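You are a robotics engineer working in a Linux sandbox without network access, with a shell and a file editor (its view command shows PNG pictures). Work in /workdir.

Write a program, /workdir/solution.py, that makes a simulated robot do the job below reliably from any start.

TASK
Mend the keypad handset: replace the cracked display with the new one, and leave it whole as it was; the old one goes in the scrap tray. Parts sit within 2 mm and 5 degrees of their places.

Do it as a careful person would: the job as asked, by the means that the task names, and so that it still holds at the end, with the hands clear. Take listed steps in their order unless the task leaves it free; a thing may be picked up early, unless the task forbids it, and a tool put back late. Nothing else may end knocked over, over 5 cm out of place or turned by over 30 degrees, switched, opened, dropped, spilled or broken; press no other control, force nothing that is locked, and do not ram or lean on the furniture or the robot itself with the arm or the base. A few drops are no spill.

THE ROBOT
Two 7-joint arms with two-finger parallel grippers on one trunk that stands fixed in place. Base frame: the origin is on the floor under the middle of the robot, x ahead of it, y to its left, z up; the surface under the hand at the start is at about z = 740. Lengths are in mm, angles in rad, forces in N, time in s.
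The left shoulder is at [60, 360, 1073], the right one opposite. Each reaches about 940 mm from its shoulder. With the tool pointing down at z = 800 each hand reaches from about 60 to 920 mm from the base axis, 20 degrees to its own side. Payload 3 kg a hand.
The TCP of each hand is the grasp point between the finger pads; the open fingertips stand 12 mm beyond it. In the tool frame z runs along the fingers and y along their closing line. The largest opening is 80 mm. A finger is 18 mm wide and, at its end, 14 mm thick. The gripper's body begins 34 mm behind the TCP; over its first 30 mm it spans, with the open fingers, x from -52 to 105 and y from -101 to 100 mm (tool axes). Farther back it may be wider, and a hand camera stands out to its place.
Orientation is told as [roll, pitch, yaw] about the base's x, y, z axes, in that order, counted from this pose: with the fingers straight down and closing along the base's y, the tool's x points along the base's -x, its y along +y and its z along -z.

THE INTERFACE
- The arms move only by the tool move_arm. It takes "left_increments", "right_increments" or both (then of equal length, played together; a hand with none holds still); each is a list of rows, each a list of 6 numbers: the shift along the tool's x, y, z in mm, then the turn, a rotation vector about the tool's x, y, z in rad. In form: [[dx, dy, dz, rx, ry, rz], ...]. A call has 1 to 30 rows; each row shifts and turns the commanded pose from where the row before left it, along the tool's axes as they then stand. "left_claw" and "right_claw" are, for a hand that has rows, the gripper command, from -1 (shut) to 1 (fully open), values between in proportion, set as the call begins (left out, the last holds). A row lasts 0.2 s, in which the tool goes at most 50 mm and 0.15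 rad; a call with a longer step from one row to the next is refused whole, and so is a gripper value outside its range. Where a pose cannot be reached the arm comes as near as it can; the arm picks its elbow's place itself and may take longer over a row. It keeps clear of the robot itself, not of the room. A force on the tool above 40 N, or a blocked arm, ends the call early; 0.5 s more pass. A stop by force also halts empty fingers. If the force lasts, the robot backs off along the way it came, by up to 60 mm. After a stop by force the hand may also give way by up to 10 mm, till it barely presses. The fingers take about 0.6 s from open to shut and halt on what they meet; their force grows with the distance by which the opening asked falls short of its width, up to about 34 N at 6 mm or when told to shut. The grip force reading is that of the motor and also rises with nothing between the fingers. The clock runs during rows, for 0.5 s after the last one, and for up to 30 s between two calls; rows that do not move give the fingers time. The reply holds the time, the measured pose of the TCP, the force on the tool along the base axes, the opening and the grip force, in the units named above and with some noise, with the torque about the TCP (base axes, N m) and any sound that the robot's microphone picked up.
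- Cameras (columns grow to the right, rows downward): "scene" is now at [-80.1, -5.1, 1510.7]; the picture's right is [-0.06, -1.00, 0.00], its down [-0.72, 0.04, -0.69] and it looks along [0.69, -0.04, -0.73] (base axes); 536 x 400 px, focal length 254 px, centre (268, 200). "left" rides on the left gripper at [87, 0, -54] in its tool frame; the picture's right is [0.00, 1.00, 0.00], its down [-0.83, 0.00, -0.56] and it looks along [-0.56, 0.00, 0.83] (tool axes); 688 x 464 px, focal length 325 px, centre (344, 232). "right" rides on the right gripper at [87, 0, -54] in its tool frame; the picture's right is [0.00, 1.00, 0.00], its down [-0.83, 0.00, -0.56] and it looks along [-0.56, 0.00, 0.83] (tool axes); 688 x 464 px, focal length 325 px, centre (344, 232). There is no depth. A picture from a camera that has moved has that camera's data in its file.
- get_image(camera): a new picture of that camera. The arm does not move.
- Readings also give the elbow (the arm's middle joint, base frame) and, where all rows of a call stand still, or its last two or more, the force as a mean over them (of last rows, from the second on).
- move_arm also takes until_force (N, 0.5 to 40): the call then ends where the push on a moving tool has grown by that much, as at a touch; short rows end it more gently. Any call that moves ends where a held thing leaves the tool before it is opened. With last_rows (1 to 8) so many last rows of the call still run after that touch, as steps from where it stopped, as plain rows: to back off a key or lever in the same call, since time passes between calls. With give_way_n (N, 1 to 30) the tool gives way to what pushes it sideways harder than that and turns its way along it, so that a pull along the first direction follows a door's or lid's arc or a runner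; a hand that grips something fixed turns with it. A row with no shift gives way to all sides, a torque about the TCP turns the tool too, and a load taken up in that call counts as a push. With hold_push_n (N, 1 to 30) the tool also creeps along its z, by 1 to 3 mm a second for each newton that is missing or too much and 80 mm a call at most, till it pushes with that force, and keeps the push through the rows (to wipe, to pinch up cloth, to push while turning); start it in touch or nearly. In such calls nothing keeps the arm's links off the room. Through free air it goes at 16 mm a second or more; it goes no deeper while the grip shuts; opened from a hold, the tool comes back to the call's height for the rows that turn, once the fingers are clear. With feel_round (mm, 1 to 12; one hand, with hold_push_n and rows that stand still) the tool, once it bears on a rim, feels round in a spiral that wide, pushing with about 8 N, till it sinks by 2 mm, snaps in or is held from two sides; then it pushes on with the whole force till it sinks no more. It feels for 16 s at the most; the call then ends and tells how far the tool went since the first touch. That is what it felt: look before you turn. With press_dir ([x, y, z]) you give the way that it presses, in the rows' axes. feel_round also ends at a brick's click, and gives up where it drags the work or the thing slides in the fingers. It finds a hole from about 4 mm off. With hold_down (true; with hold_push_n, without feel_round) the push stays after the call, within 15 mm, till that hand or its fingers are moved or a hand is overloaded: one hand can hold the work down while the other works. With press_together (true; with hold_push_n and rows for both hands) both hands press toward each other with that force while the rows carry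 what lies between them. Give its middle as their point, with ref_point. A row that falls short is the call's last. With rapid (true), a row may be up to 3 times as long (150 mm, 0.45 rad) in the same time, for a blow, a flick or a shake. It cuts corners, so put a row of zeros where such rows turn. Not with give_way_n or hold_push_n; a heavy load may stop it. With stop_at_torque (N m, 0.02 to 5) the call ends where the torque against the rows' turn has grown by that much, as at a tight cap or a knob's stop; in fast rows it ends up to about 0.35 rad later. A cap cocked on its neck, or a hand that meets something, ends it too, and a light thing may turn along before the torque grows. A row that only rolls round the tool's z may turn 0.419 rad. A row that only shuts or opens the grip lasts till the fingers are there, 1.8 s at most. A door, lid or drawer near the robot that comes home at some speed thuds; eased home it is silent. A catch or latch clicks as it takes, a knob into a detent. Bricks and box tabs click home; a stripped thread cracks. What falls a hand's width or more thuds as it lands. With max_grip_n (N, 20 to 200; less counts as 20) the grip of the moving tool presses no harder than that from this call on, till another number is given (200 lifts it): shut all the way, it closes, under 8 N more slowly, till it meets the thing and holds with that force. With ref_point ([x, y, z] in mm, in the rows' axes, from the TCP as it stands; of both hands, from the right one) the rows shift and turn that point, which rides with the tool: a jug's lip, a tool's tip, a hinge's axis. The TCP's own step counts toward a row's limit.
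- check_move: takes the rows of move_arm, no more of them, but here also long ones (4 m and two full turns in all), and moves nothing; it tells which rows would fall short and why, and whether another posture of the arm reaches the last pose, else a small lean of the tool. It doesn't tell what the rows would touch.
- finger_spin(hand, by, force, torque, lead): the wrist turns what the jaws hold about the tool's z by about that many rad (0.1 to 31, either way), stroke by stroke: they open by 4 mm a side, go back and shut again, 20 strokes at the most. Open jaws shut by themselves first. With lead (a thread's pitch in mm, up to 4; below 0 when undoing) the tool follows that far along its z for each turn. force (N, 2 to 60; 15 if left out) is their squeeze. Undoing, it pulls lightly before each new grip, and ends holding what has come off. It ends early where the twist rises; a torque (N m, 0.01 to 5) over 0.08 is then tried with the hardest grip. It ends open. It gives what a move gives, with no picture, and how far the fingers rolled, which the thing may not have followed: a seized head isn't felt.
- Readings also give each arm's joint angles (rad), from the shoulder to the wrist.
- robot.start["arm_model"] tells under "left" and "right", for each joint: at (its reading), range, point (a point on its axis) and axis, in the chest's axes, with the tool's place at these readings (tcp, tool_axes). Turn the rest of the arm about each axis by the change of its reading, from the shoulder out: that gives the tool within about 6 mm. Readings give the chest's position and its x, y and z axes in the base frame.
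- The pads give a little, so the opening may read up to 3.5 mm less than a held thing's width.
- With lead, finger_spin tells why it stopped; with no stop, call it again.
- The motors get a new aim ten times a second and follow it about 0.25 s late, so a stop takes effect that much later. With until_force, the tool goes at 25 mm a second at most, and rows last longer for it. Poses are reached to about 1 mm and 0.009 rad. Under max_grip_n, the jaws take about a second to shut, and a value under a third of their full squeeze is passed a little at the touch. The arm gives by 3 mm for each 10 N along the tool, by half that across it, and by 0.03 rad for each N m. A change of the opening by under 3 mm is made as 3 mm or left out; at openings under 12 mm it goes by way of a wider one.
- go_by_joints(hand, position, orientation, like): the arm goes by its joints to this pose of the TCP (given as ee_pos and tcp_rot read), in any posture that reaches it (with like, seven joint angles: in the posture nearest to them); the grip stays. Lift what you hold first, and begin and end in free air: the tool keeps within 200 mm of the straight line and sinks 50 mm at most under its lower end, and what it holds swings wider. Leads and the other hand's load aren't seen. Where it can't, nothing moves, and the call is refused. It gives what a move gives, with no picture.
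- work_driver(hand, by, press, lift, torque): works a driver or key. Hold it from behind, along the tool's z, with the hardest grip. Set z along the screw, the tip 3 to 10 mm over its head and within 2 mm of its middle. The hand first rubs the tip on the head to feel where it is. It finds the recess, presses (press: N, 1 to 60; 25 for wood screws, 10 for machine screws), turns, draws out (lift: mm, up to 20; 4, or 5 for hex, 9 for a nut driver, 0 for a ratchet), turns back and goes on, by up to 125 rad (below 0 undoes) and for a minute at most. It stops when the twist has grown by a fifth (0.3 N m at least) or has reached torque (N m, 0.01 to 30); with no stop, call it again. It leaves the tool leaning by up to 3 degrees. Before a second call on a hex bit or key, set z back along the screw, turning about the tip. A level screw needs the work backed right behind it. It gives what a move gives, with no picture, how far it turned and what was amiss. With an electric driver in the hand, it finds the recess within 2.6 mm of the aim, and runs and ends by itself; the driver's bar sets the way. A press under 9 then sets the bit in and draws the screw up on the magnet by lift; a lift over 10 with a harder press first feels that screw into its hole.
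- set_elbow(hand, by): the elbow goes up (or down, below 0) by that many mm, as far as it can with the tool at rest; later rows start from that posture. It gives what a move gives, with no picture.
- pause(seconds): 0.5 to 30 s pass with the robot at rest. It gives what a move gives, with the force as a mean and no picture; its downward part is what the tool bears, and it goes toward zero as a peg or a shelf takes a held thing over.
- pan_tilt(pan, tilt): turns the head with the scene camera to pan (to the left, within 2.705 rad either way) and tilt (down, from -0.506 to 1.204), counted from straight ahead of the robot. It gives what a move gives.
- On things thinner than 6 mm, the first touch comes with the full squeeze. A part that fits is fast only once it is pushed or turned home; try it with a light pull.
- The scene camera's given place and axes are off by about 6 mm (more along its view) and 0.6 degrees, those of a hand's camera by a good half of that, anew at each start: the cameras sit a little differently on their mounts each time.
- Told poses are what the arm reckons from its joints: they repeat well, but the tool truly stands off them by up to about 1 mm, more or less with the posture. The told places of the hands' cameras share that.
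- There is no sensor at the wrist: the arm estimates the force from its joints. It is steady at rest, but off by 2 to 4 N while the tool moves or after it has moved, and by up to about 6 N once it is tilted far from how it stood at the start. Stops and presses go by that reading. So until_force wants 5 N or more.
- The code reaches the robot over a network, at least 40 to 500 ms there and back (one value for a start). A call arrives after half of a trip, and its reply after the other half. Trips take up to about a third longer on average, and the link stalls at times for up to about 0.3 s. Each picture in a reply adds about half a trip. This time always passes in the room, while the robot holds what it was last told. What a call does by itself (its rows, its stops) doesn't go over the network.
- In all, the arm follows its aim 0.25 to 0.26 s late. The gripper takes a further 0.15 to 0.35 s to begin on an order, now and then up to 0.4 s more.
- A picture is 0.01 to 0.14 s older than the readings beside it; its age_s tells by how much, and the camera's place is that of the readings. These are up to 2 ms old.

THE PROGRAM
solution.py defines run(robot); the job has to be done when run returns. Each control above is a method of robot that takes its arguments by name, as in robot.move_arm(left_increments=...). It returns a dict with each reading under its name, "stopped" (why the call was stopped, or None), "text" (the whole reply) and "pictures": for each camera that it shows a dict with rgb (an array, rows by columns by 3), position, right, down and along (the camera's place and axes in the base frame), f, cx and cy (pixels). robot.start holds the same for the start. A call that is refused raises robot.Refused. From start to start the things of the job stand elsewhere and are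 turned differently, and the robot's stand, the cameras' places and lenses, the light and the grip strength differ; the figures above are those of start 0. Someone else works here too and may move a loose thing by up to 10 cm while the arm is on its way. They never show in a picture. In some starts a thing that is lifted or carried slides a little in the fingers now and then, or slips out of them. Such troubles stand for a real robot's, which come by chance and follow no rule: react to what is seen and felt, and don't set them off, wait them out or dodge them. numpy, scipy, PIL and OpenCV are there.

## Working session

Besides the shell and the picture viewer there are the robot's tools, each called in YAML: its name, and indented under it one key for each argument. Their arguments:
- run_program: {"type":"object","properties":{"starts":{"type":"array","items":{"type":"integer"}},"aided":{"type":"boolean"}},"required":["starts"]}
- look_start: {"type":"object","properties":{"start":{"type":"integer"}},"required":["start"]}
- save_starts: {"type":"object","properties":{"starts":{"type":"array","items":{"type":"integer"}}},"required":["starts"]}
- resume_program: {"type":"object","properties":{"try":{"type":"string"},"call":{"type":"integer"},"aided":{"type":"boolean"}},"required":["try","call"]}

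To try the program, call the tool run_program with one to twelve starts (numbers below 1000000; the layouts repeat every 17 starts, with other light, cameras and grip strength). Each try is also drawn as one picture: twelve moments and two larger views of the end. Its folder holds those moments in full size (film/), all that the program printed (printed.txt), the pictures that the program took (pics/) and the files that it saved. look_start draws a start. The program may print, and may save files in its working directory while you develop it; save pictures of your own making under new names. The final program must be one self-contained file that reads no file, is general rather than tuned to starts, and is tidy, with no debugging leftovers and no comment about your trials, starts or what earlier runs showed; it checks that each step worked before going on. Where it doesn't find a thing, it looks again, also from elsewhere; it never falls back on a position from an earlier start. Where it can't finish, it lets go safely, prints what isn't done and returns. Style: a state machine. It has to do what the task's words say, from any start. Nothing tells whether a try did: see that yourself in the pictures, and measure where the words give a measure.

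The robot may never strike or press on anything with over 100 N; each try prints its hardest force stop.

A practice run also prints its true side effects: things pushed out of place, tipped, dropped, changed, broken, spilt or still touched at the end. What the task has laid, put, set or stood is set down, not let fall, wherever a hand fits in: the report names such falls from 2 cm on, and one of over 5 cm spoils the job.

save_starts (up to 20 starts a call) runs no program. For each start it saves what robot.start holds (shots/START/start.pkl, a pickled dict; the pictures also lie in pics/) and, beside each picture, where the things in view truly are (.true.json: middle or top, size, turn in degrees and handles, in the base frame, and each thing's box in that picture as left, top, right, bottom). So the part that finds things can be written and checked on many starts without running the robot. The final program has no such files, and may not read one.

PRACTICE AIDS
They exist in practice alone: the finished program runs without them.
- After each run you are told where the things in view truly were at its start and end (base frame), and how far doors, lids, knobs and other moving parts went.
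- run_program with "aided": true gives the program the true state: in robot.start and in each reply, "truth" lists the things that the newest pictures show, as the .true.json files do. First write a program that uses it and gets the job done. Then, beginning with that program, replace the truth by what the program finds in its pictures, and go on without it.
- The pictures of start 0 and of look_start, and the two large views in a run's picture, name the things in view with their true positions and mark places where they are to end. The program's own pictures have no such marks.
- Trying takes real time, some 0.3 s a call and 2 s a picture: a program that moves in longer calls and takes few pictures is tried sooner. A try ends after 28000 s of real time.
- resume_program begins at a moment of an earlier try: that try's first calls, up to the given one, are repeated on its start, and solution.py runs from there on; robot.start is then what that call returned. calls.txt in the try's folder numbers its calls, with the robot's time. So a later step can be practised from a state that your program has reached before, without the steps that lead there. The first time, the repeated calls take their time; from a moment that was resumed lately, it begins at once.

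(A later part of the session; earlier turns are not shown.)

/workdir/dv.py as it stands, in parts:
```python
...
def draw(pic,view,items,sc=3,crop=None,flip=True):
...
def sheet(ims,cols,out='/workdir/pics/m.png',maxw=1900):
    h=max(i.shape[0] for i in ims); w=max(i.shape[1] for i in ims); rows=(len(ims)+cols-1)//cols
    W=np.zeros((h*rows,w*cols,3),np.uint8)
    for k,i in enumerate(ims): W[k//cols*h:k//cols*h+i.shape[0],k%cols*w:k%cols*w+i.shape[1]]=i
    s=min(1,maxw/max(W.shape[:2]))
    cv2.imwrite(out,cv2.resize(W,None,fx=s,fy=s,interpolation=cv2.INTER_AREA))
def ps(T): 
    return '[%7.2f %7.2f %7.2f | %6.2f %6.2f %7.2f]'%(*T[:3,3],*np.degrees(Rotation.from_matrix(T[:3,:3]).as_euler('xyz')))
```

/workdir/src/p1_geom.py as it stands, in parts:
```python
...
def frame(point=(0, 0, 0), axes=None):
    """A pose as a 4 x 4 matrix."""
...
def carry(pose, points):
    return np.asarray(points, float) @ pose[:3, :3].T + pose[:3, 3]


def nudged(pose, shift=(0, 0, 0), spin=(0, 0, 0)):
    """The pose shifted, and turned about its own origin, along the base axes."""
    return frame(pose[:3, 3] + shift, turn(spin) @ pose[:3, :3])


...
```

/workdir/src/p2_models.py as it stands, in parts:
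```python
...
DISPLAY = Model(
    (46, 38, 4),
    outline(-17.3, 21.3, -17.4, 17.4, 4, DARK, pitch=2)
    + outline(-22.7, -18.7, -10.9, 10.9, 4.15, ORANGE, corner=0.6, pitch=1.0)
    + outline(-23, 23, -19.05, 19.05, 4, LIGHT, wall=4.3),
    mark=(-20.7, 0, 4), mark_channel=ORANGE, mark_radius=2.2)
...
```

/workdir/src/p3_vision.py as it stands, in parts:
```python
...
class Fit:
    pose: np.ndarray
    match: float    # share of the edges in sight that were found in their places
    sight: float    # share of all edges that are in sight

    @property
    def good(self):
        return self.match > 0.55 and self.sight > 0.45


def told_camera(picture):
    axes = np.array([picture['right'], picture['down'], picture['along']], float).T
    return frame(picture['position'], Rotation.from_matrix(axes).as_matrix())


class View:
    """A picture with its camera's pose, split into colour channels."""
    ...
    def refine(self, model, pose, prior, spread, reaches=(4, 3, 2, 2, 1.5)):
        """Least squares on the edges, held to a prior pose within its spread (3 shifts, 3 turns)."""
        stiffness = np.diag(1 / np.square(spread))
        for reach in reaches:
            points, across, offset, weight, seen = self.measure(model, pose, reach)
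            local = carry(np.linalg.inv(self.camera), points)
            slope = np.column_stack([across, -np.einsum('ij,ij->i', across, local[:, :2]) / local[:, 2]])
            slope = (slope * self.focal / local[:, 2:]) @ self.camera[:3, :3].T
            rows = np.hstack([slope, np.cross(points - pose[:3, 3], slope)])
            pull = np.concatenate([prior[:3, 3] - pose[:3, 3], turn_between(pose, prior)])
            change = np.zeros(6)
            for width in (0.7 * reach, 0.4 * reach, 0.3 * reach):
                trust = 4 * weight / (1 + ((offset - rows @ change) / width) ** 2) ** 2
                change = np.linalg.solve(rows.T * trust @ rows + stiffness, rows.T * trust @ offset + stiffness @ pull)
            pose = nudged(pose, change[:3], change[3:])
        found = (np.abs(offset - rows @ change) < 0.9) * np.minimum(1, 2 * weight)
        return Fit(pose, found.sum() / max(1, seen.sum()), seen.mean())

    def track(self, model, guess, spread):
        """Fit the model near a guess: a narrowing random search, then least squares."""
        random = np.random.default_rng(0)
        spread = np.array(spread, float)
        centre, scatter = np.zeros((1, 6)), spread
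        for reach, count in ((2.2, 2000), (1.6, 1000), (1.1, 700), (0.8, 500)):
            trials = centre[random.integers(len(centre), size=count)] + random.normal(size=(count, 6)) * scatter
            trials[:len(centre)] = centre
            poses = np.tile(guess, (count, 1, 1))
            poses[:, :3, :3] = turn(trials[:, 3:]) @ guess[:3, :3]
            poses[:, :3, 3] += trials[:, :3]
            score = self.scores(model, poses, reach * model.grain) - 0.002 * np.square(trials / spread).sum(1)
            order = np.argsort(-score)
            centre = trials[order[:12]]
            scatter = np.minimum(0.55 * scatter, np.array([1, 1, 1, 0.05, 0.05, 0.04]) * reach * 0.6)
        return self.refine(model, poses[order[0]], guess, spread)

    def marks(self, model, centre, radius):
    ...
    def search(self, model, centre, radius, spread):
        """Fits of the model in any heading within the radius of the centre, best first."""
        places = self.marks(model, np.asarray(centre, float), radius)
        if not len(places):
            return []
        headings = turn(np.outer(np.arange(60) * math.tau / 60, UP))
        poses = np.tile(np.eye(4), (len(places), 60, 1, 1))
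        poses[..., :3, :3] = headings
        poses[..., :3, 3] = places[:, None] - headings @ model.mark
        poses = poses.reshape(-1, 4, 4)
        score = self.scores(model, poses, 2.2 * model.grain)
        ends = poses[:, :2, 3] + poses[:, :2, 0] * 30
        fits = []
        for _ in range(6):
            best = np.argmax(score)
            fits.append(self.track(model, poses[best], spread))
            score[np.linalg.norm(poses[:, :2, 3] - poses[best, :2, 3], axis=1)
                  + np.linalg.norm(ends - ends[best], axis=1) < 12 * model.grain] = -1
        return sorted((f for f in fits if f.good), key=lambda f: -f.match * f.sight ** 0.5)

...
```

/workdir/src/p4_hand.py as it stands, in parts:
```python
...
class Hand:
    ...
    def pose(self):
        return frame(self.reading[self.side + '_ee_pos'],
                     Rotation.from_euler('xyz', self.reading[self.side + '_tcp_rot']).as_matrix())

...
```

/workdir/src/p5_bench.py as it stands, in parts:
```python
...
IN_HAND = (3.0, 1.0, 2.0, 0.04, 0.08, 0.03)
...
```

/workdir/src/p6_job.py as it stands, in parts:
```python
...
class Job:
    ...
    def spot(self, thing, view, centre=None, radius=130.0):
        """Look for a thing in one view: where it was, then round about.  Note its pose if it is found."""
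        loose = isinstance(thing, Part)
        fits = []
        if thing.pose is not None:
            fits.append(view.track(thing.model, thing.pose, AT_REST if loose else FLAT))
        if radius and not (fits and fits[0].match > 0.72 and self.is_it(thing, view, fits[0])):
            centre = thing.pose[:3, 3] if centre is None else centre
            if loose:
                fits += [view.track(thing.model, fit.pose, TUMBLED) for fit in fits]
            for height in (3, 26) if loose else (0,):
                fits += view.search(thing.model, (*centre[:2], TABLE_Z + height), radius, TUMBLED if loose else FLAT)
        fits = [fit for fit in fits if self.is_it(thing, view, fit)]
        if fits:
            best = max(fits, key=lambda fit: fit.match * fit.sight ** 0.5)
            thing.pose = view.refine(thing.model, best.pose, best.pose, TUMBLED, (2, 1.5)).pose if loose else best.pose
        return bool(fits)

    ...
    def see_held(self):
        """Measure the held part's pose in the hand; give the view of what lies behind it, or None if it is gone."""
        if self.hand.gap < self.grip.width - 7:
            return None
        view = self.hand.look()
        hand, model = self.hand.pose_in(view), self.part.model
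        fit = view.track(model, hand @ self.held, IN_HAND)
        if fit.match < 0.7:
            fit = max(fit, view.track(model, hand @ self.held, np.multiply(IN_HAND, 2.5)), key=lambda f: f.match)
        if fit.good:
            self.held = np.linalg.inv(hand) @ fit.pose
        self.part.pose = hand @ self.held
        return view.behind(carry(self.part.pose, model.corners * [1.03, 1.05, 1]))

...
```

```bash
cd /workdir; awk '/STATE press/{c++} c>=1' runs/011_start0/log.txt | cut -c1-170 | head -40; echo ....; awk '/STATE insert keypad/{c++} c>=1' runs/011_start0/log.txt | grep -v "      mv" | cut -c1-150 | grep -v "pic \|held"; awk '/STATE press front/{c++} c>=1' runs/011_start0/log.txt | cut -c1-170 | head -22
```

```text
STATE press display frame into the handset tries 5 mis 4 cpu 37
      mv l 4 {'left_claw': -1.0} t 506.9 [664.4, -83.3, 798.4] [-0.2  0.   0.5] F [-1.3, 0.2, 1.4] gap 0.0 
      mv l 5 {'left_claw': -1.0} t 508.5 [664.3, -83.3, 798.3] [-0.2  0.   0.5] F [-1.3, 0.2, 1.4] gap 0.0 
      mv l 5  t 510.1 [664.4, -83.1, 790.6] [-0.2  0.   0.5] F [-1.3, -1.1, 1.5] gap 0.0 
      mv l 9 {'until_force': 5.0} t 511.9 [664.9, -84.0, 788.9] [-0.2  0.   0.5] F [0.6, 0.2, 1.4] gap 0.0 stopped in row 6 (left hand): the force on the tool changed by 
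      mv l 4  t 513.3 [664.3, -83.4, 788.6] [-0.3 -0.1  0.4] F [0.4, -0.4, 4.1] gap 0.0 
      mv l 4  t 514.6 [664.6, -83.7, 788.6] [-0.3 -0.1  0.5] F [0.1, 1.1, 5.5] gap 0.0 
      mv l 4  t 516.0 [664.7, -83.7, 788.6] [-0.3 -0.1  0.4] F [-0.6, 0.5, 7.1] gap 0.0 
      mv l 4  t 517.5 [664.8, -83.7, 788.6] [-0.3 -0.1  0.4] F [-1.7, 1.4, 8.8] gap 0.0 
      mv l 4  t 518.9 [664.9, -83.8, 788.5] [-0.3 -0.1  0.4] F [-3.6, 2.6, 12.3] gap 0.0 
      mv l 4  t 520.3 [664.9, -83.7, 787.2] [-0.4 -0.2  0.4] F [-1.2, 0.1, 12.8] gap 0.0  heard: snap
      mv l 4  t 521.6 [664.0, -83.3, 788.2] [-0.2  0.   0.5] F [0.7, 0.1, 0.1] gap 0.0 
      mv l 6 {'left_claw': 0.6} t 523.4 [663.3, -84.6, 813.8] [ 0.2  0.2 -0.1] F [-0.7, 0.2, -0.8] gap 63.6 
STATE check display frame into the handset tries 5 mis 4 cpu 37
    pic 124 left
        TRUTH display frame [664.0, -85.0, 772.0] 0.0 0
    fixture [663.64 -85.09 739.72 | 0.1 0.0 0.1] m0.90 s1.00 n1 
    spot display frame True [663.89 -85.13 768.66 | -0.0 -0.0 0.1] m0.97 s1.00 n1 rel [0.24 -0.01 -0.06 | -0.1 -0.1 0.0] err 0.24 -0.06 0.05
STATE judge display frame into the handset tries 5 mis 4 cpu 37
STATE next_step display frame into the handset tries 5 mis 4 cpu 37
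STATE find keypad into the handset tries 0 mis 0 cpu 37
      mv l 1  t 524.6 [663.2, -84.7, 820.3] [ 0.2  0.2 -0.1] F [-0.8, 0.2, -2.6] gap 63.6 
      mv l 8 {'left_claw': 1.0} t 526.8 [459.4, -39.9, 880.3] [0.1 0.2 0. ] F [1.0, 0.0, 1.3] gap 79.6 
    pic 125 left
    spot keypad True [498.36 -40.53 739.31 | -0.2 0.4 0.1] m0.92 s1.00 n1 
STATE judge keypad into the handset tries 0 mis 0 cpu 37
STATE choose_grip keypad into the handset tries 0 mis 0 cpu 37
    grip ('left', '[498.47 -40.49 753.00 | -0.2 0.4 0.1]', 38, 50, np.float64(0.0), 519)
      mv l 2 {'left_claw': 0.25} t 528.5 [498.1, -39.6, 820.0] [-0.1  0.4 -0.2] F [0.0, -1.2, 0.8] gap 49.6 
      mv l 5 {'left_claw': 0.25} t 530.1 [497.9, -39.8, 785.3] [-0.1  0.4 -0.2] F [-0.1, 1.1, 1.2] gap 49.6 
    pic 126 left
    spot keypad True [498.01 -40.88 739.83 | -0.1 0.2 -0.0] m0.93 s1.00 n1 
    grip ('left', '[498.06 -40.86 753.53 | -0.1 0.2 -0.0]', 38, 50, np.float64(0.0), 519)
STATE grasp keypad into the handset tries 1 mis 0 cpu 37
      mv l 5 {'left_claw': 0.25} t 531.9 [497.9, -39.8, 785.4] [-0.1  0.4 -0.2] F [-0.2, 1.2, 1.2] gap 49.6 
      mv l 2  t 532.9 [498.0, -39.9, 774.3] [-0.1  0.4 -0.2] F [-0.4, 0.4, 2.0] gap 49.6 
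      mv l 5 {'until_force': 10.0} t 534.4 [497.2, -40.1, 756.2] [-0.1  0.4 -0.2] F [-0.6, -1.3, 1.0] gap 49.6 
      mv l 2  t 535.4 [497.2, -40.3, 753.4] [-0.1  0.4 -0.2] F [-0.9, -1.1, 1.1] gap 49.6 
      mv l 2  t 536.4 [497.2, -40.8, 753.6] [-0.1  0.4 -0.2] F [-0.7, -0.2, 1.2] gap 49.6 
      mv l 5 {'left_claw': -1.0} t 538.6 [497.3, -40.8, 753.7] [-0.1  0.4 -0.2] F [-0.7, -0.2, 1.2] gap 36.7 
....
STATE insert keypad into the handset tries 1 mis 0 cpu 37
        TRUTH keypad [637.0, -85.0, 783.0] 0.0 0
    fixture [663.84 -84.57 740.08 | 0.1 -0.0 0.2] m0.80 s0.62 n1 rel [-0.79 0.49 6.34 | -0.0 0.0 -0.1] err 0.83 6.34 6.36
        TRUTH keypad [637.0, -85.0, 780.0] 0.0 0
    fixture [663.92 -84.85 740.02 | 0.2 0.1 0.2] m0.81 s0.64 n1 rel [-0.89 0.50 3.41 | 0.1 -0.1 -0.1] err 0.93 3.41 3.46
        TRUTH keypad [638.0, -85.0, 776.0] 0.0 0
    fixture [663.80 -84.95 739.95 | 0.1 0.1 0.2] m0.78 s0.72 n1 rel [0.04 0.29 -0.26 | 0.1 -0.1 -0.1] err 0.33 -0.26 -0.19
STATE check keypad into the handset tries 1 mis 0 cpu 38
    fixture [663.66 -85.01 740.00 | 0.1 0.2 0.1] m0.81 s0.92 n1 
    spot keypad True [637.48 -84.84 774.08 | 0.0 0.3 -0.0] m0.98 s1.00 n1 rel [-0.27 0.29 -0.00 | -0.1 0.1 -0.2] err 0.36 -0.00 0.07
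STATE judge keypad into the handset tries 1 mis 0 cpu 38
STATE next_step keypad into the handset tries 1 mis 0 cpu 38
STATE find front cover into the handset tries 0 mis 0 cpu 38
    spot front cover True [678.12 -239.28 738.68 | 0.2 0.2 -0.1] m0.95 s1.00 n1 
STATE judge front cover into the handset tries 0 mis 0 cpu 38
STATE choose_grip front cover into the handset tries 0 mis 0 cpu 38
    grip ('right', '[678.18 -239.33 753.08 | 0.2 0.2 -0.1]', 48, 60, np.float64(2.0), 554)
    spot front cover True [678.27 -239.30 739.40 | 0.1 0.2 -0.1] m1.00 s1.00 n1 
    grip ('right', '[678.32 -239.32 753.00 | 0.1 0.2 -0.1]', 48, 60, np.float64(0.0), 554)
STATE grasp front cover into the handset tries 1 mis 0 cpu 39
STATE route front cover into the handset tries 1 mis 0 cpu 39
        TRUTH front cover [678.0, -239.0, 753.0] 0.0 0
STATE insert front cover into the handset tries 1 mis 0 cpu 39
        TRUTH front cover [664.0, -84.0, 790.0] 0.0 0
    fixture [663.67 -85.90 740.11 | -0.0 -0.0 0.0] m0.97 s0.47 n1 rel [0.67 1.11 15.98 | -0.1 0.1 -0.2] err 1.28 15.98 16.12
        TRUTH front cover [664.0, -85.0, 785.0] 0.0 0
    fixture [663.63 -85.64 740.00 | 0.0 -0.2 0.1] m0.96 s0.45 n1 rel [0.61 0.04 10.98 | -0.0 0.3 -0.2] err 0.68 10.98 11.26
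        TRUTH front cover [664.0, -85.0, 774.0] 0.0 0
    fixture [663.96 -85.86 740.09 | 0.0 -0.2 0.0] m0.98 s0.43 n1 rel [0.13 0.44 0.71 | 0.1 0.5 -0.1] err 0.59 0.71 1.19
STATE check front cover into the handset tries 1 mis 0 cpu 40
    fixture [663.50 -85.67 739.74 | 0.0 0.2 0.1] m0.92 s1.00 n1 
    spot front cover True [663.46 -85.32 770.01 | -0.0 0.4 -0.0] m0.96 s1.00 n1 rel [-0.16 0.38 1.27 | -0.1 0.2 -0.1] err 0.47 1.27 1.47
STATE judge front cover into the handset tries 1 mis 0 cpu 40
STATE press front cover into the handset tries 1 mis 0 cpu 40
STATE check front cover into the handset tries 1 mis 0 cpu 40
        TRUTH front cover [664.0, -85.0, 773.0] 0.0 0
    fixture [663.49 -85.87 739.74 | -0.0 0.2 0.0] m0.85 s1.00 n1 
    spot front cover True [663.54 -85.86 768.90 | 0.1 0.6 -0.1] m0.92 s1.00 n1 rel [-0.05 0.00 0.16 | 0.1 0.4 -0.2] err 0.18 0.16 0.58
STATE judge front cover into the handset tries 1 mis 0 cpu 40
STATE next_step front cover into the handset tries 1 mis 0 cpu 40
STATE finish [] [] tries 0 mis 0 cpu 40
STATE press front cover into the handset tries 1 mis 0 cpu 40
      mv r 3 {'right_claw': -1.0} t 601.1 [669.6, -85.3, 802.1] [ 0.  -0.2  0.3] F [0.5, 1.0, -0.3] gap 0.0 
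      mv r 5 {'right_claw': -1.0} t 602.7 [669.6, -85.3, 802.1] [ 0.  -0.2  0.3] F [0.6, 0.9, -0.3] gap 0.0 
      mv r 5  t 604.2 [669.2, -85.3, 794.8] [ 0.  -0.2  0.3] F [0.3, 1.2, 1.3] gap 0.0 
      mv r 9 {'until_force': 5.0} t 606.6 [669.3, -85.3, 790.1] [-0.1 -0.2  0.3] F [0.4, 1.8, 1.3] gap 0.0 stopped in row 9 (right hand): the force on the tool changed by
      mv r 4  t 607.9 [669.4, -85.3, 790.0] [ 0.  -0.2  0.3] F [-0.4, 1.3, 4.7] gap 0.0 
      mv r 4  t 609.3 [669.5, -85.4, 790.0] [ 0.  -0.2  0.3] F [-1.2, 0.7, 6.8] gap 0.0 
      mv r 4  t 610.7 [669.6, -85.4, 789.9] [ 0.  -0.2  0.3] F [-2.1, 0.4, 8.6] gap 0.0 
      mv r 4  t 612.1 [669.6, -85.4, 789.8] [ 0.  -0.4  0.3] F [-1.5, -0.2, 12.0] gap 0.0 
      mv r 4  t 613.5 [669.6, -85.3, 789.8] [ 0.  -0.4  0.3] F [-2.3, -0.5, 13.8] gap 0.0 
      mv r 4  t 614.8 [669.6, -85.4, 789.7] [ 0.1 -0.4  0.3] F [-2.6, 0.5, 15.6] gap 0.0 
      mv r 4  t 616.2 [669.6, -85.4, 789.6] [ 0.1 -0.5  0.3] F [-1.5, 0.3, 18.7] gap 0.0 
      mv r 4  t 617.6 [669.4, -85.8, 788.7] [ 0.3 -0.3  0.3] F [-4.2, 0.2, 19.6] gap 0.0  heard: snap
      mv r 5  t 619.2 [669.3, -85.6, 790.9] [0.1 0.  0.3] F [-0.9, 1.3, 0.6] gap 0.0 
      mv r 6 {'right_claw': 0.6} t 621.0 [670.2, -85.7, 817.8] [0.2 0.4 0. ] F [-0.2, 3.1, -1.7] gap 63.9 
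STATE check front cover into the handset tries 1 mis 0 cpu 40
    pic 139 right
        TRUTH front cover [664.0, -85.0, 773.0] 0.0 0
    fixture [663.49 -85.87 739.74 | -0.0 0.2 0.0] m0.85 s1.00 n1 
    spot front cover True [663.54 -85.86 768.90 | 0.1 0.6 -0.1] m0.92 s1.00 n1 rel [-0.05 0.00 0.16 | 0.1 0.4 -0.2] err 0.18 0.16 0.58
STATE judge front cover into the handset tries 1 mis 0 cpu 40
STATE next_step front cover into the handset tries 1 mis 0 cpu 40
```

```bash
cd /workdir; head -75 runs/011_start0/log.txt | tail -62| cut -c1-190
```

```text
    pic 2 left
      mv l 10 {'left_claw': 1.0} t 12.9 [379.0, 449.5, 1050.4] [0. 0. 0.] F [-0.4, -0.5, -0.9] gap 80.1 
      mv r 10 {'right_claw': 1.0} t 15.4 [556.7, -229.5, 979.0] [ 0.   0.  -0.1] F [-0.3, 0.8, 0.8] gap 80.1 
    pic 3 right
      mv r 9 {'right_claw': 1.0} t 18.4 [427.0, 1.1, 979.3] [0. 0. 0.] F [-1.3, 2.6, 0.1] gap 80.1 
    pic 4 right
STATE measure_fixture front cover onto the table tries 0 mis 0 cpu 5
      mv r 7 {'right_claw': 1.0} t 20.9 [560.5, -83.7, 868.8] [0. 0. 0.] F [-0.5, 1.4, -0.8] gap 80.1 
    pic 5 right
    spot front cover True [662.75 -85.75 768.83 | 0.2 0.6 -0.0] m0.94 s1.00 n1 
STATE choose_grip front cover onto the table tries 0 mis 0 cpu 5
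    grip ('right', '[662.89 -85.80 782.42 | 0.2 0.6 -0.0]', 48, 60, np.float64(0.0), 582)
      mv r 3 {'right_claw': 0.5} t 22.4 [663.1, -85.3, 819.5] [0.1 0.6 0. ] F [-2.5, 1.0, -1.8] gap 60.0 
      mv r 3 {'right_claw': 0.5} t 23.6 [663.3, -85.0, 813.6] [0.3 0.5 0. ] F [-0.3, 2.4, -0.4] gap 60.0 
    pic 6 right
    fixture [663.47 -85.85 739.48 | -0.0 0.3 0.0] m0.92 s1.00 n1 
    spot front cover True [663.54 -85.84 768.60 | 0.2 0.4 0.1] m0.94 s1.00 n1 rel [-0.06 0.01 0.13 | 0.2 0.2 0.0] err 0.06 0.13 0.39
    grip ('right', '[663.65 -85.88 782.20 | 0.2 0.4 0.1]', 48, 60, np.float64(0.0), 582)
STATE grasp front cover onto the table tries 1 mis 0 cpu 5
      mv r 5 {'right_claw': 0.5} t 25.5 [663.3, -85.0, 813.7] [0.3 0.5 0. ] F [-0.1, 2.5, -0.5] gap 60.0 
      mv r 2  t 26.5 [663.9, -84.8, 801.5] [0.3 0.5 0. ] F [-0.9, 0.8, -0.9] gap 60.0 
      mv r 5 {'until_force': 10.0} t 28.1 [663.8, -84.8, 783.4] [0.3 0.5 0. ] F [-0.3, 2.0, -2.0] gap 60.0 
      mv r 2  t 29.1 [663.7, -84.6, 781.6] [0.3 0.5 0. ] F [-0.9, 3.3, 0.2] gap 60.0 
      mv r 2  t 30.0 [663.6, -85.6, 781.6] [0.3 0.5 0. ] F [-0.6, 3.1, 0.1] gap 60.0 
      mv r 2  t 31.0 [663.6, -85.6, 782.7] [0.3 0.5 0. ] F [-0.3, 2.7, -1.6] gap 60.0 
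      mv r 2  t 32.0 [663.6, -85.6, 782.6] [0.3 0.5 0. ] F [-0.3, 2.7, -1.7] gap 60.0 
      mv r 5 {'right_claw': -1.0} t 34.0 [663.8, -85.6, 781.9] [0.3 0.5 0. ] F [0.3, 2.5, -1.7] gap 47.4 
      mv r 6  t 35.7 [664.3, -86.0, 791.0] [0.3 0.5 0. ] F [-0.3, 2.1, -0.2] gap 47.4  heard: pop
STATE route front cover onto the table tries 1 mis 0 cpu 5
    pic 7 right
        TRUTH front cover [664.0, -86.0, 782.0] 0.0 0
    held True [0.39 -0.11 -13.52 | -0.4 -0.4 -0.1] m0.85 s0.90 n1
STATE lay_down front cover onto the table tries 1 mis 0 cpu 5
      mv r 1  t 36.9 [664.0, -85.9, 796.3] [0.3 0.5 0. ] F [-0.8, 2.1, -1.5] gap 47.4 
      mv r 13  t 40.0 [678.1, -234.9, 796.7] [0.3 0.5 0. ] F [-0.5, 2.2, -0.8] gap 47.4 
    pic 8 right
        TRUTH front cover [679.0, -235.0, 788.0] 0.0 0
    held True [0.44 -0.11 -13.51 | -0.4 -0.3 -0.1] m0.88 s0.90 n1
      mv r 10 {'until_force': 10.0} t 42.9 [678.3, -234.8, 758.6] [0.3 0.5 0. ] F [-0.3, 2.1, -0.9] gap 47.4 
      mv r 12 {'until_force': 5.0} t 45.3 [677.9, -234.8, 752.9] [0.3 0.5 0. ] F [-0.2, 1.1, 0.6] gap 47.4 stopped in row 9 (right hand): the force on the tool changed by as much as 
      mv r 5 {'right_claw': 0.43} t 47.2 [678.0, -234.8, 752.9] [0.3 0.5 0. ] F [0.1, 1.2, 0.5] gap 57.5 
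      mv r 3  t 48.4 [678.3, -235.7, 762.1] [0.3 0.5 0. ] F [-1.7, 3.7, -2.1] gap 57.5 
      mv r 4  t 49.8 [677.7, -235.1, 784.9] [0.3 0.5 0. ] F [-0.4, 2.5, -1.3] gap 57.5 
STATE check front cover onto the table tries 1 mis 0 cpu 6
    pic 9 right
        TRUTH front cover [679.0, -239.0, 744.0] 0.0 0
    spot front cover True [678.32 -239.32 739.22 | -0.2 0.2 -0.1] m0.99 s1.00 n1 
STATE judge front cover onto the table tries 1 mis 0 cpu 6
STATE next_step front cover onto the table tries 1 mis 0 cpu 6
STATE find keypad onto the table tries 0 mis 0 cpu 6
STATE choose_grip keypad onto the table tries 0 mis 0 cpu 6
    grip ('right', '[637.53 -85.86 787.14 | 0.2 0.2 0.0]', 38, 50, np.float64(0.0), 557)
      mv r 2  t 51.1 [677.7, -234.9, 819.8] [ 0.3  0.5 -0.1] F [-1.8, 3.0, -3.2] gap 57.5 
      mv r 6 {'right_claw': 0.25} t 52.9 [637.3, -86.0, 819.0] [0.2 0.1 0.3] F [-1.8, 1.9, -0.3] gap 50.3 
    pic 10 right
    fixture [663.36 -85.69 739.85 | 0.0 0.2 0.1] m0.83 s0.95 n1 
    spot keypad True [637.35 -85.62 774.06 | -0.2 0.5 -0.1] m0.95 s1.00 n1 rel [-0.15 0.10 0.10 | -0.2 0.3 -0.1] err 0.19 0.10 0.28
    grip ('right', '[637.47 -85.58 787.76 | -0.2 0.5 -0.1]', 38, 50, np.float64(0.0), 559)
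STATE grasp keypad onto the table tries 1 mis 0 cpu 6
      mv r 5 {'right_claw': 0.25} t 54.8 [637.3, -86.0, 819.0] [0.2 0.1 0.3] F [-1.9, 1.9, -0.3] gap 50.3 
      mv r 2  t 55.9 [637.5, -86.3, 807.7] [ 0.1  0.2 -0.2] F [1.2, 3.3, 1.2] gap 50.3 
      mv r 5 {'until_force': 10.0} t 57.4 [637.6, -86.2, 789.4] [ 0.1  0.2 -0.2] F [0.5, 2.6, 0.4] gap 50.3 
```

```bash
cd /workdir; python - <<'E'
p='src/p3_vision.py'; s=open(p).read()
s=s.replace('''        return self.match > 0.55 and self.sight > 0.45
''','''        return self.match > 0.55 and self.sight > 0.45

    @property
    def merit(self):
        return self.match * self.sight ** 0.5
''')
s=s.replace('''        return self.refine(model, poses[order[0]], guess, spread)
''','''        return best_of([self.refine(model, poses[order[0]], guess, spread),
                        self.refine(model, guess, guess, spread, (2, 2, 1.5))])
''')
s=s.replace("key=lambda f: -f.match * f.sight ** 0.5)","key=lambda fit: -fit.merit)").replace("sorted((f for f in fits if f.good)","sorted((fit for fit in fits if fit.good)")
s=s.replace('''def told_camera(picture):''','''def best_of(fits):
    return max(fits, key=lambda fit: fit.merit)


def told_camera(picture):''')
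open(p,'w').write(s)
p='src/p6_job.py'; s=open(p).read()
s=s.replace("best = max(fits, key=lambda fit: fit.match * fit.sight ** 0.5)","best = best_of(fits)")
s=s.replace("fit = max(fit, view.track(model, hand @ self.held, np.multiply(IN_HAND, 2.5)), key=lambda f: f.match)","fit = best_of([fit, view.track(model, hand @ self.held, np.multiply(IN_HAND, 2.5))])")
open(p,'w').write(s)
E
cat >> dv.py <<'E'
def loadv(run,n):
    d=glob.glob(f'/workdir/runs/{run}*')[0] if isinstance(run,str) else run
    r=pickle.load(open(f'{d}/v{n:03d}.pkl','rb'))
    pic=dict(rgb=cv2.imdecode(r['jpg'],1)[...,::-1].copy(),f=r['f'],cx=r['cx'],cy=r['cy'])
    v=View(pic,r['camera']); v.hidden=cv2.imdecode(r['hidden'],0)
    return pic,v,r['truth']
def P(x,y,z,r=0,p=0,w=0): return frame((x,y,z),Rotation.from_euler('xyz',np.radians([r,p,w])).as_matrix())
E
cat > t7.py <<'E'
from dv import *
ims=[]
for n,h in ((36,P(686.7,-83.8,783.9,.3,.1,.4)),(37,P(686.9,-84.2,783.8,.3,2,.2)),(45,P(686.7,-84.5,783.7,.3,2.7,-.1))):
    pic,v,t=loadv('011',n)
    g=h@P(.4,-.04,-12.5,-.1,-.2,-.1)
    f=v.track(DISPLAY,g,IN_HAND); print(ps(np.linalg.inv(h)@f.pose),f.match)
    g2=h@P(1.55,.15,-11.81,.5,-4.4,1)
    f2=v.refine(DISPLAY,g2,g2,IN_HAND); print(ps(np.linalg.inv(h)@f2.pose),f2.match)
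    ims+=[draw(pic,v,[(DISPLAY,f.pose)],4,'auto'),draw(pic,v,[(DISPLAY,f2.pose)],4,'auto')]
sheet(ims,2,maxw=1400)
E
python t7.py
```

```text
[   0.17    0.34  -12.47 |  -0.09  -0.27   -0.09] 0.85625
[   0.75    0.40  -12.12 |  -0.12  -2.34    0.22] 0.7488295837018475
[   0.19    0.10  -12.39 |   0.00  -0.24   -0.02] 0.8819489479064941
[   0.99    0.37  -11.43 |   0.47  -4.23    1.09] 0.6361802131898942
[  -0.08    0.34  -12.36 |  -0.10  -0.19   -0.01] 0.9125
[   1.64    0.50  -11.71 |   0.79  -5.61    1.46] 0.6368442705482434
```

View /workdir/pics/m.png

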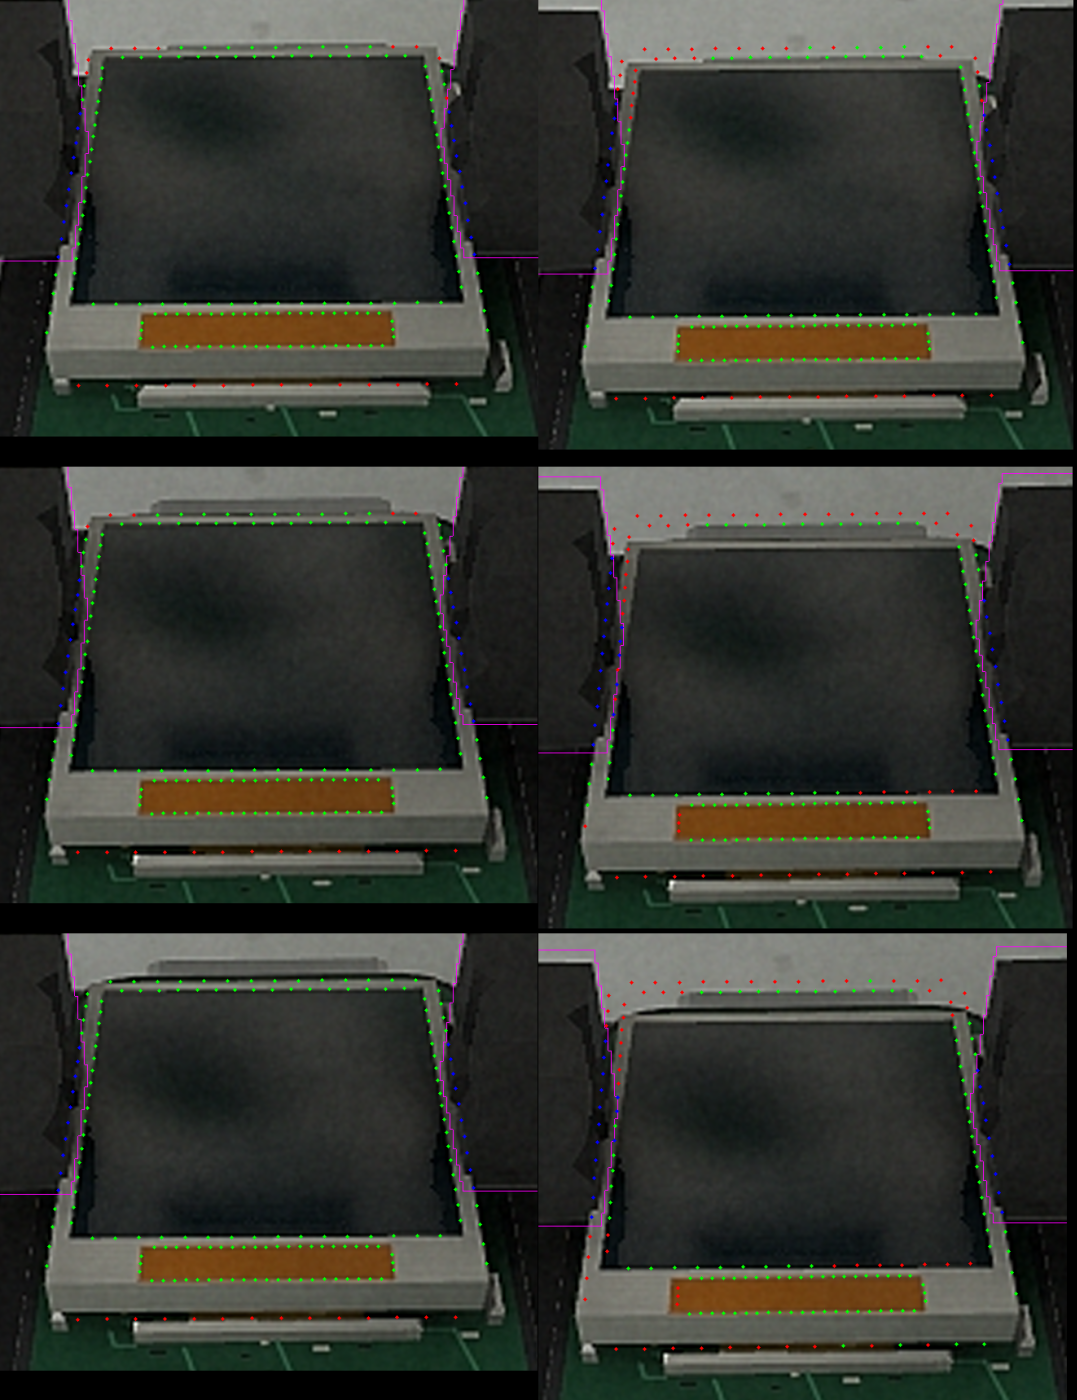

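```bash
cd /workdir; python - <<'E'
p='src/p3_vision.py'; s=open(p).read()
s=s.replace('''        return best_of([self.refine(model, poses[order[0]], guess, spread),
                        self.refine(model, guess, guess, spread, (2, 2, 1.5))])
''','''        fit = best_of([self.refine(model, poses[order[0]], guess, spread),
                       self.refine(model, guess, guess, spread, (2, 2, 1.5))])
        for _ in range(3):
            if not 0.45 < fit.match < 0.84:
                break
            hops = random.normal(size=(10, 6)) * np.minimum(spread, (1, 1, 1, 0.04, 0.05, 0.03))
            fit = best_of([fit] + [self.refine(model, nudged(fit.pose, hop[:3], hop[3:]), guess, spread, (4, 2, 1.5))
                                   for hop in hops])
        return fit
''')
s=s.replace('"""Fit the model near a guess: a narrowing random search, then least squares."""','"""Fit the model near a guess: a narrowing random search, least squares, and hops out of a poor fit."""')
open(p,'w').write(s)
p='src/p2_models.py'; s=open(p).read()
s=s.replace("LIGHT, wall=4.3),","LIGHT, wall=3.9),")
open(p,'w').write(s)
E
cat > t7.py <<'E'
from dv import *
rng=np.random.default_rng(1)
for n,h in ((36,P(686.7,-83.8,783.9,.3,.1,.4)),(37,P(686.9,-84.2,783.8,.3,2,.2)),(45,P(686.7,-84.5,783.7,.3,2.7,-.1))):
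    pic,v,t=loadv('011',n)
    t0=time.time(); out=[]
    ref=v.track(DISPLAY,h@P(.4,-.04,-12.5,-.1,-.2,-.1),IN_HAND)
    for k in range(20):
        g=ref.pose@P(rng.normal()*3,0,rng.normal()*1,0,rng.normal()*4,0)
        f=v.track(DISPLAY,g,IN_HAND); out.append((round(np.abs(carry(f.pose,DISPLAY.corners)-carry(ref.pose,DISPLAY.corners)).max(),1),round(f.match,2)))
    print(ps(np.linalg.inv(h)@ref.pose),ref.match,(time.time()-t0)/20,' '.join('%.1f/%.2f'%o for o in out))
E
python t7.py
```

```text
[   0.19    0.34  -12.48 |  -0.09  -0.27   -0.09] 0.85625 0.10061028003692626 0.0/0.86 0.0/0.86 0.0/0.86 0.2/0.89 0.0/0.86 0.0/0.86 0.0/0.86 0.0/0.86 0.0/0.86 0.0/0.86 0.0/0.86 0.0/0.86 0.0/0.86 0.0/0.86 0.0/0.86 0.0/0.86 0.0/0.86 0.0/0.86 0.0/0.86 0.0/0.86
[   0.21    0.10  -12.40 |   0.00  -0.23   -0.02] 0.882089900970459 0.08305612802505494 0.0/0.88 0.0/0.88 0.0/0.88 0.0/0.88 0.0/0.88 0.0/0.88 0.0/0.88 0.0/0.88 0.0/0.88 0.0/0.88 0.0/0.88 0.0/0.88 0.0/0.88 0.2/0.92 0.0/0.88 0.0/0.88 0.0/0.88 0.0/0.88 0.0/0.88 0.2/0.96
[  -0.06    0.34  -12.36 |  -0.11  -0.17   -0.01] 0.9125 0.08319313526153564 1.4/0.86 1.4/0.89 1.4/0.88 0.0/0.91 1.6/0.88 0.0/0.91 1.4/0.89 1.4/0.87 0.0/0.91 1.5/0.89 1.5/0.88 0.0/0.91 1.5/0.86 1.4/0.88 0.0/0.91 1.5/0.86 0.0/0.91 0.0/0.91 1.5/0.86 0.0/0.91
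```

```bash
cd /workdir; python - <<'E'
p='src/p3_vision.py'; s=open(p).read()
s=s.replace('''    sight: float    # share of all edges that are in sight
''','''    sight: float    # share of all edges that are in sight
    merit: float    # a finer measure of both, to choose between fits
''')
s=s.replace('''
    @property
    def merit(self):
        return self.match * self.sight ** 0.5
''','')
s=s.replace('''        found = (np.abs(offset - rows @ change) < 0.9) * np.minimum(1, 2 * weight)
        return Fit(pose, found.sum() / max(1, seen.sum()), seen.mean())
''','''        miss, weight = np.abs(offset - rows @ change), np.minimum(1, 2 * weight) / max(1, seen.sum())
        return Fit(pose, weight @ (miss < 0.9), seen.mean(), weight @ np.exp(-(miss / 0.7) ** 2) * seen.mean() ** 0.5)
''')
s=s.replace('''        for _ in range(3):
            if not 0.45 < fit.match < 0.84:
                break
            hops = random.normal(size=(10, 6)) * np.minimum(spread, (1, 1, 1, 0.04, 0.05, 0.03))
            fit = best_of([fit] + [self.refine(model, nudged(fit.pose, hop[:3], hop[3:]), guess, spread, (4, 2, 1.5))
                                   for hop in hops])
        return fit
''','''        for _ in range(3 if fit.match > 0.45 else 0):
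            hops = random.normal(size=(10, 6)) * np.minimum(spread, (0.8, 0.8, 0.8, 0.03, 0.05, 0.02))
            fit = best_of([fit] + [self.refine(model, nudged(fit.pose, hop[:3], hop[3:]), guess, spread, (4, 2, 1.5))
                                   for hop in hops])
        return fit
''')
open(p,'w').write(s)
E
python t7.py
```

```text
[   0.16    0.34  -12.49 |  -0.07  -0.17   -0.11] 0.8625 0.16114085912704468 0.0/0.86 0.0/0.87 0.0/0.87 0.0/0.86 0.0/0.86 0.0/0.86 0.0/0.86 0.0/0.87 0.0/0.88 0.0/0.86 0.0/0.86 0.0/0.86 0.0/0.87 0.1/0.86 0.0/0.86 0.0/0.86 0.0/0.86 0.0/0.86 0.0/0.86 0.0/0.86
[   0.20    0.10  -12.40 |  -0.02  -0.18   -0.03] 0.8826773265376687 0.16115814447402954 0.0/0.87 0.0/0.88 0.0/0.88 0.0/0.88 0.0/0.88 0.0/0.87 0.0/0.88 0.1/0.89 0.1/0.89 0.0/0.88 0.0/0.88 0.0/0.87 0.0/0.88 0.0/0.88 0.0/0.88 0.1/0.89 0.0/0.88 0.0/0.88 0.0/0.88 0.0/0.88
[  -0.05    0.34  -12.38 |  -0.15  -0.17   -0.01] 0.9125000000000001 0.15397946834564208 0.0/0.91 0.0/0.91 0.0/0.91 0.0/0.91 0.0/0.91 0.0/0.91 0.0/0.91 0.0/0.91 0.0/0.91 0.0/0.91 0.0/0.91 0.0/0.91 0.0/0.91 0.0/0.91 0.0/0.91 0.0/0.91 0.0/0.91 0.0/0.91 0.0/0.91 0.0/0.91
```

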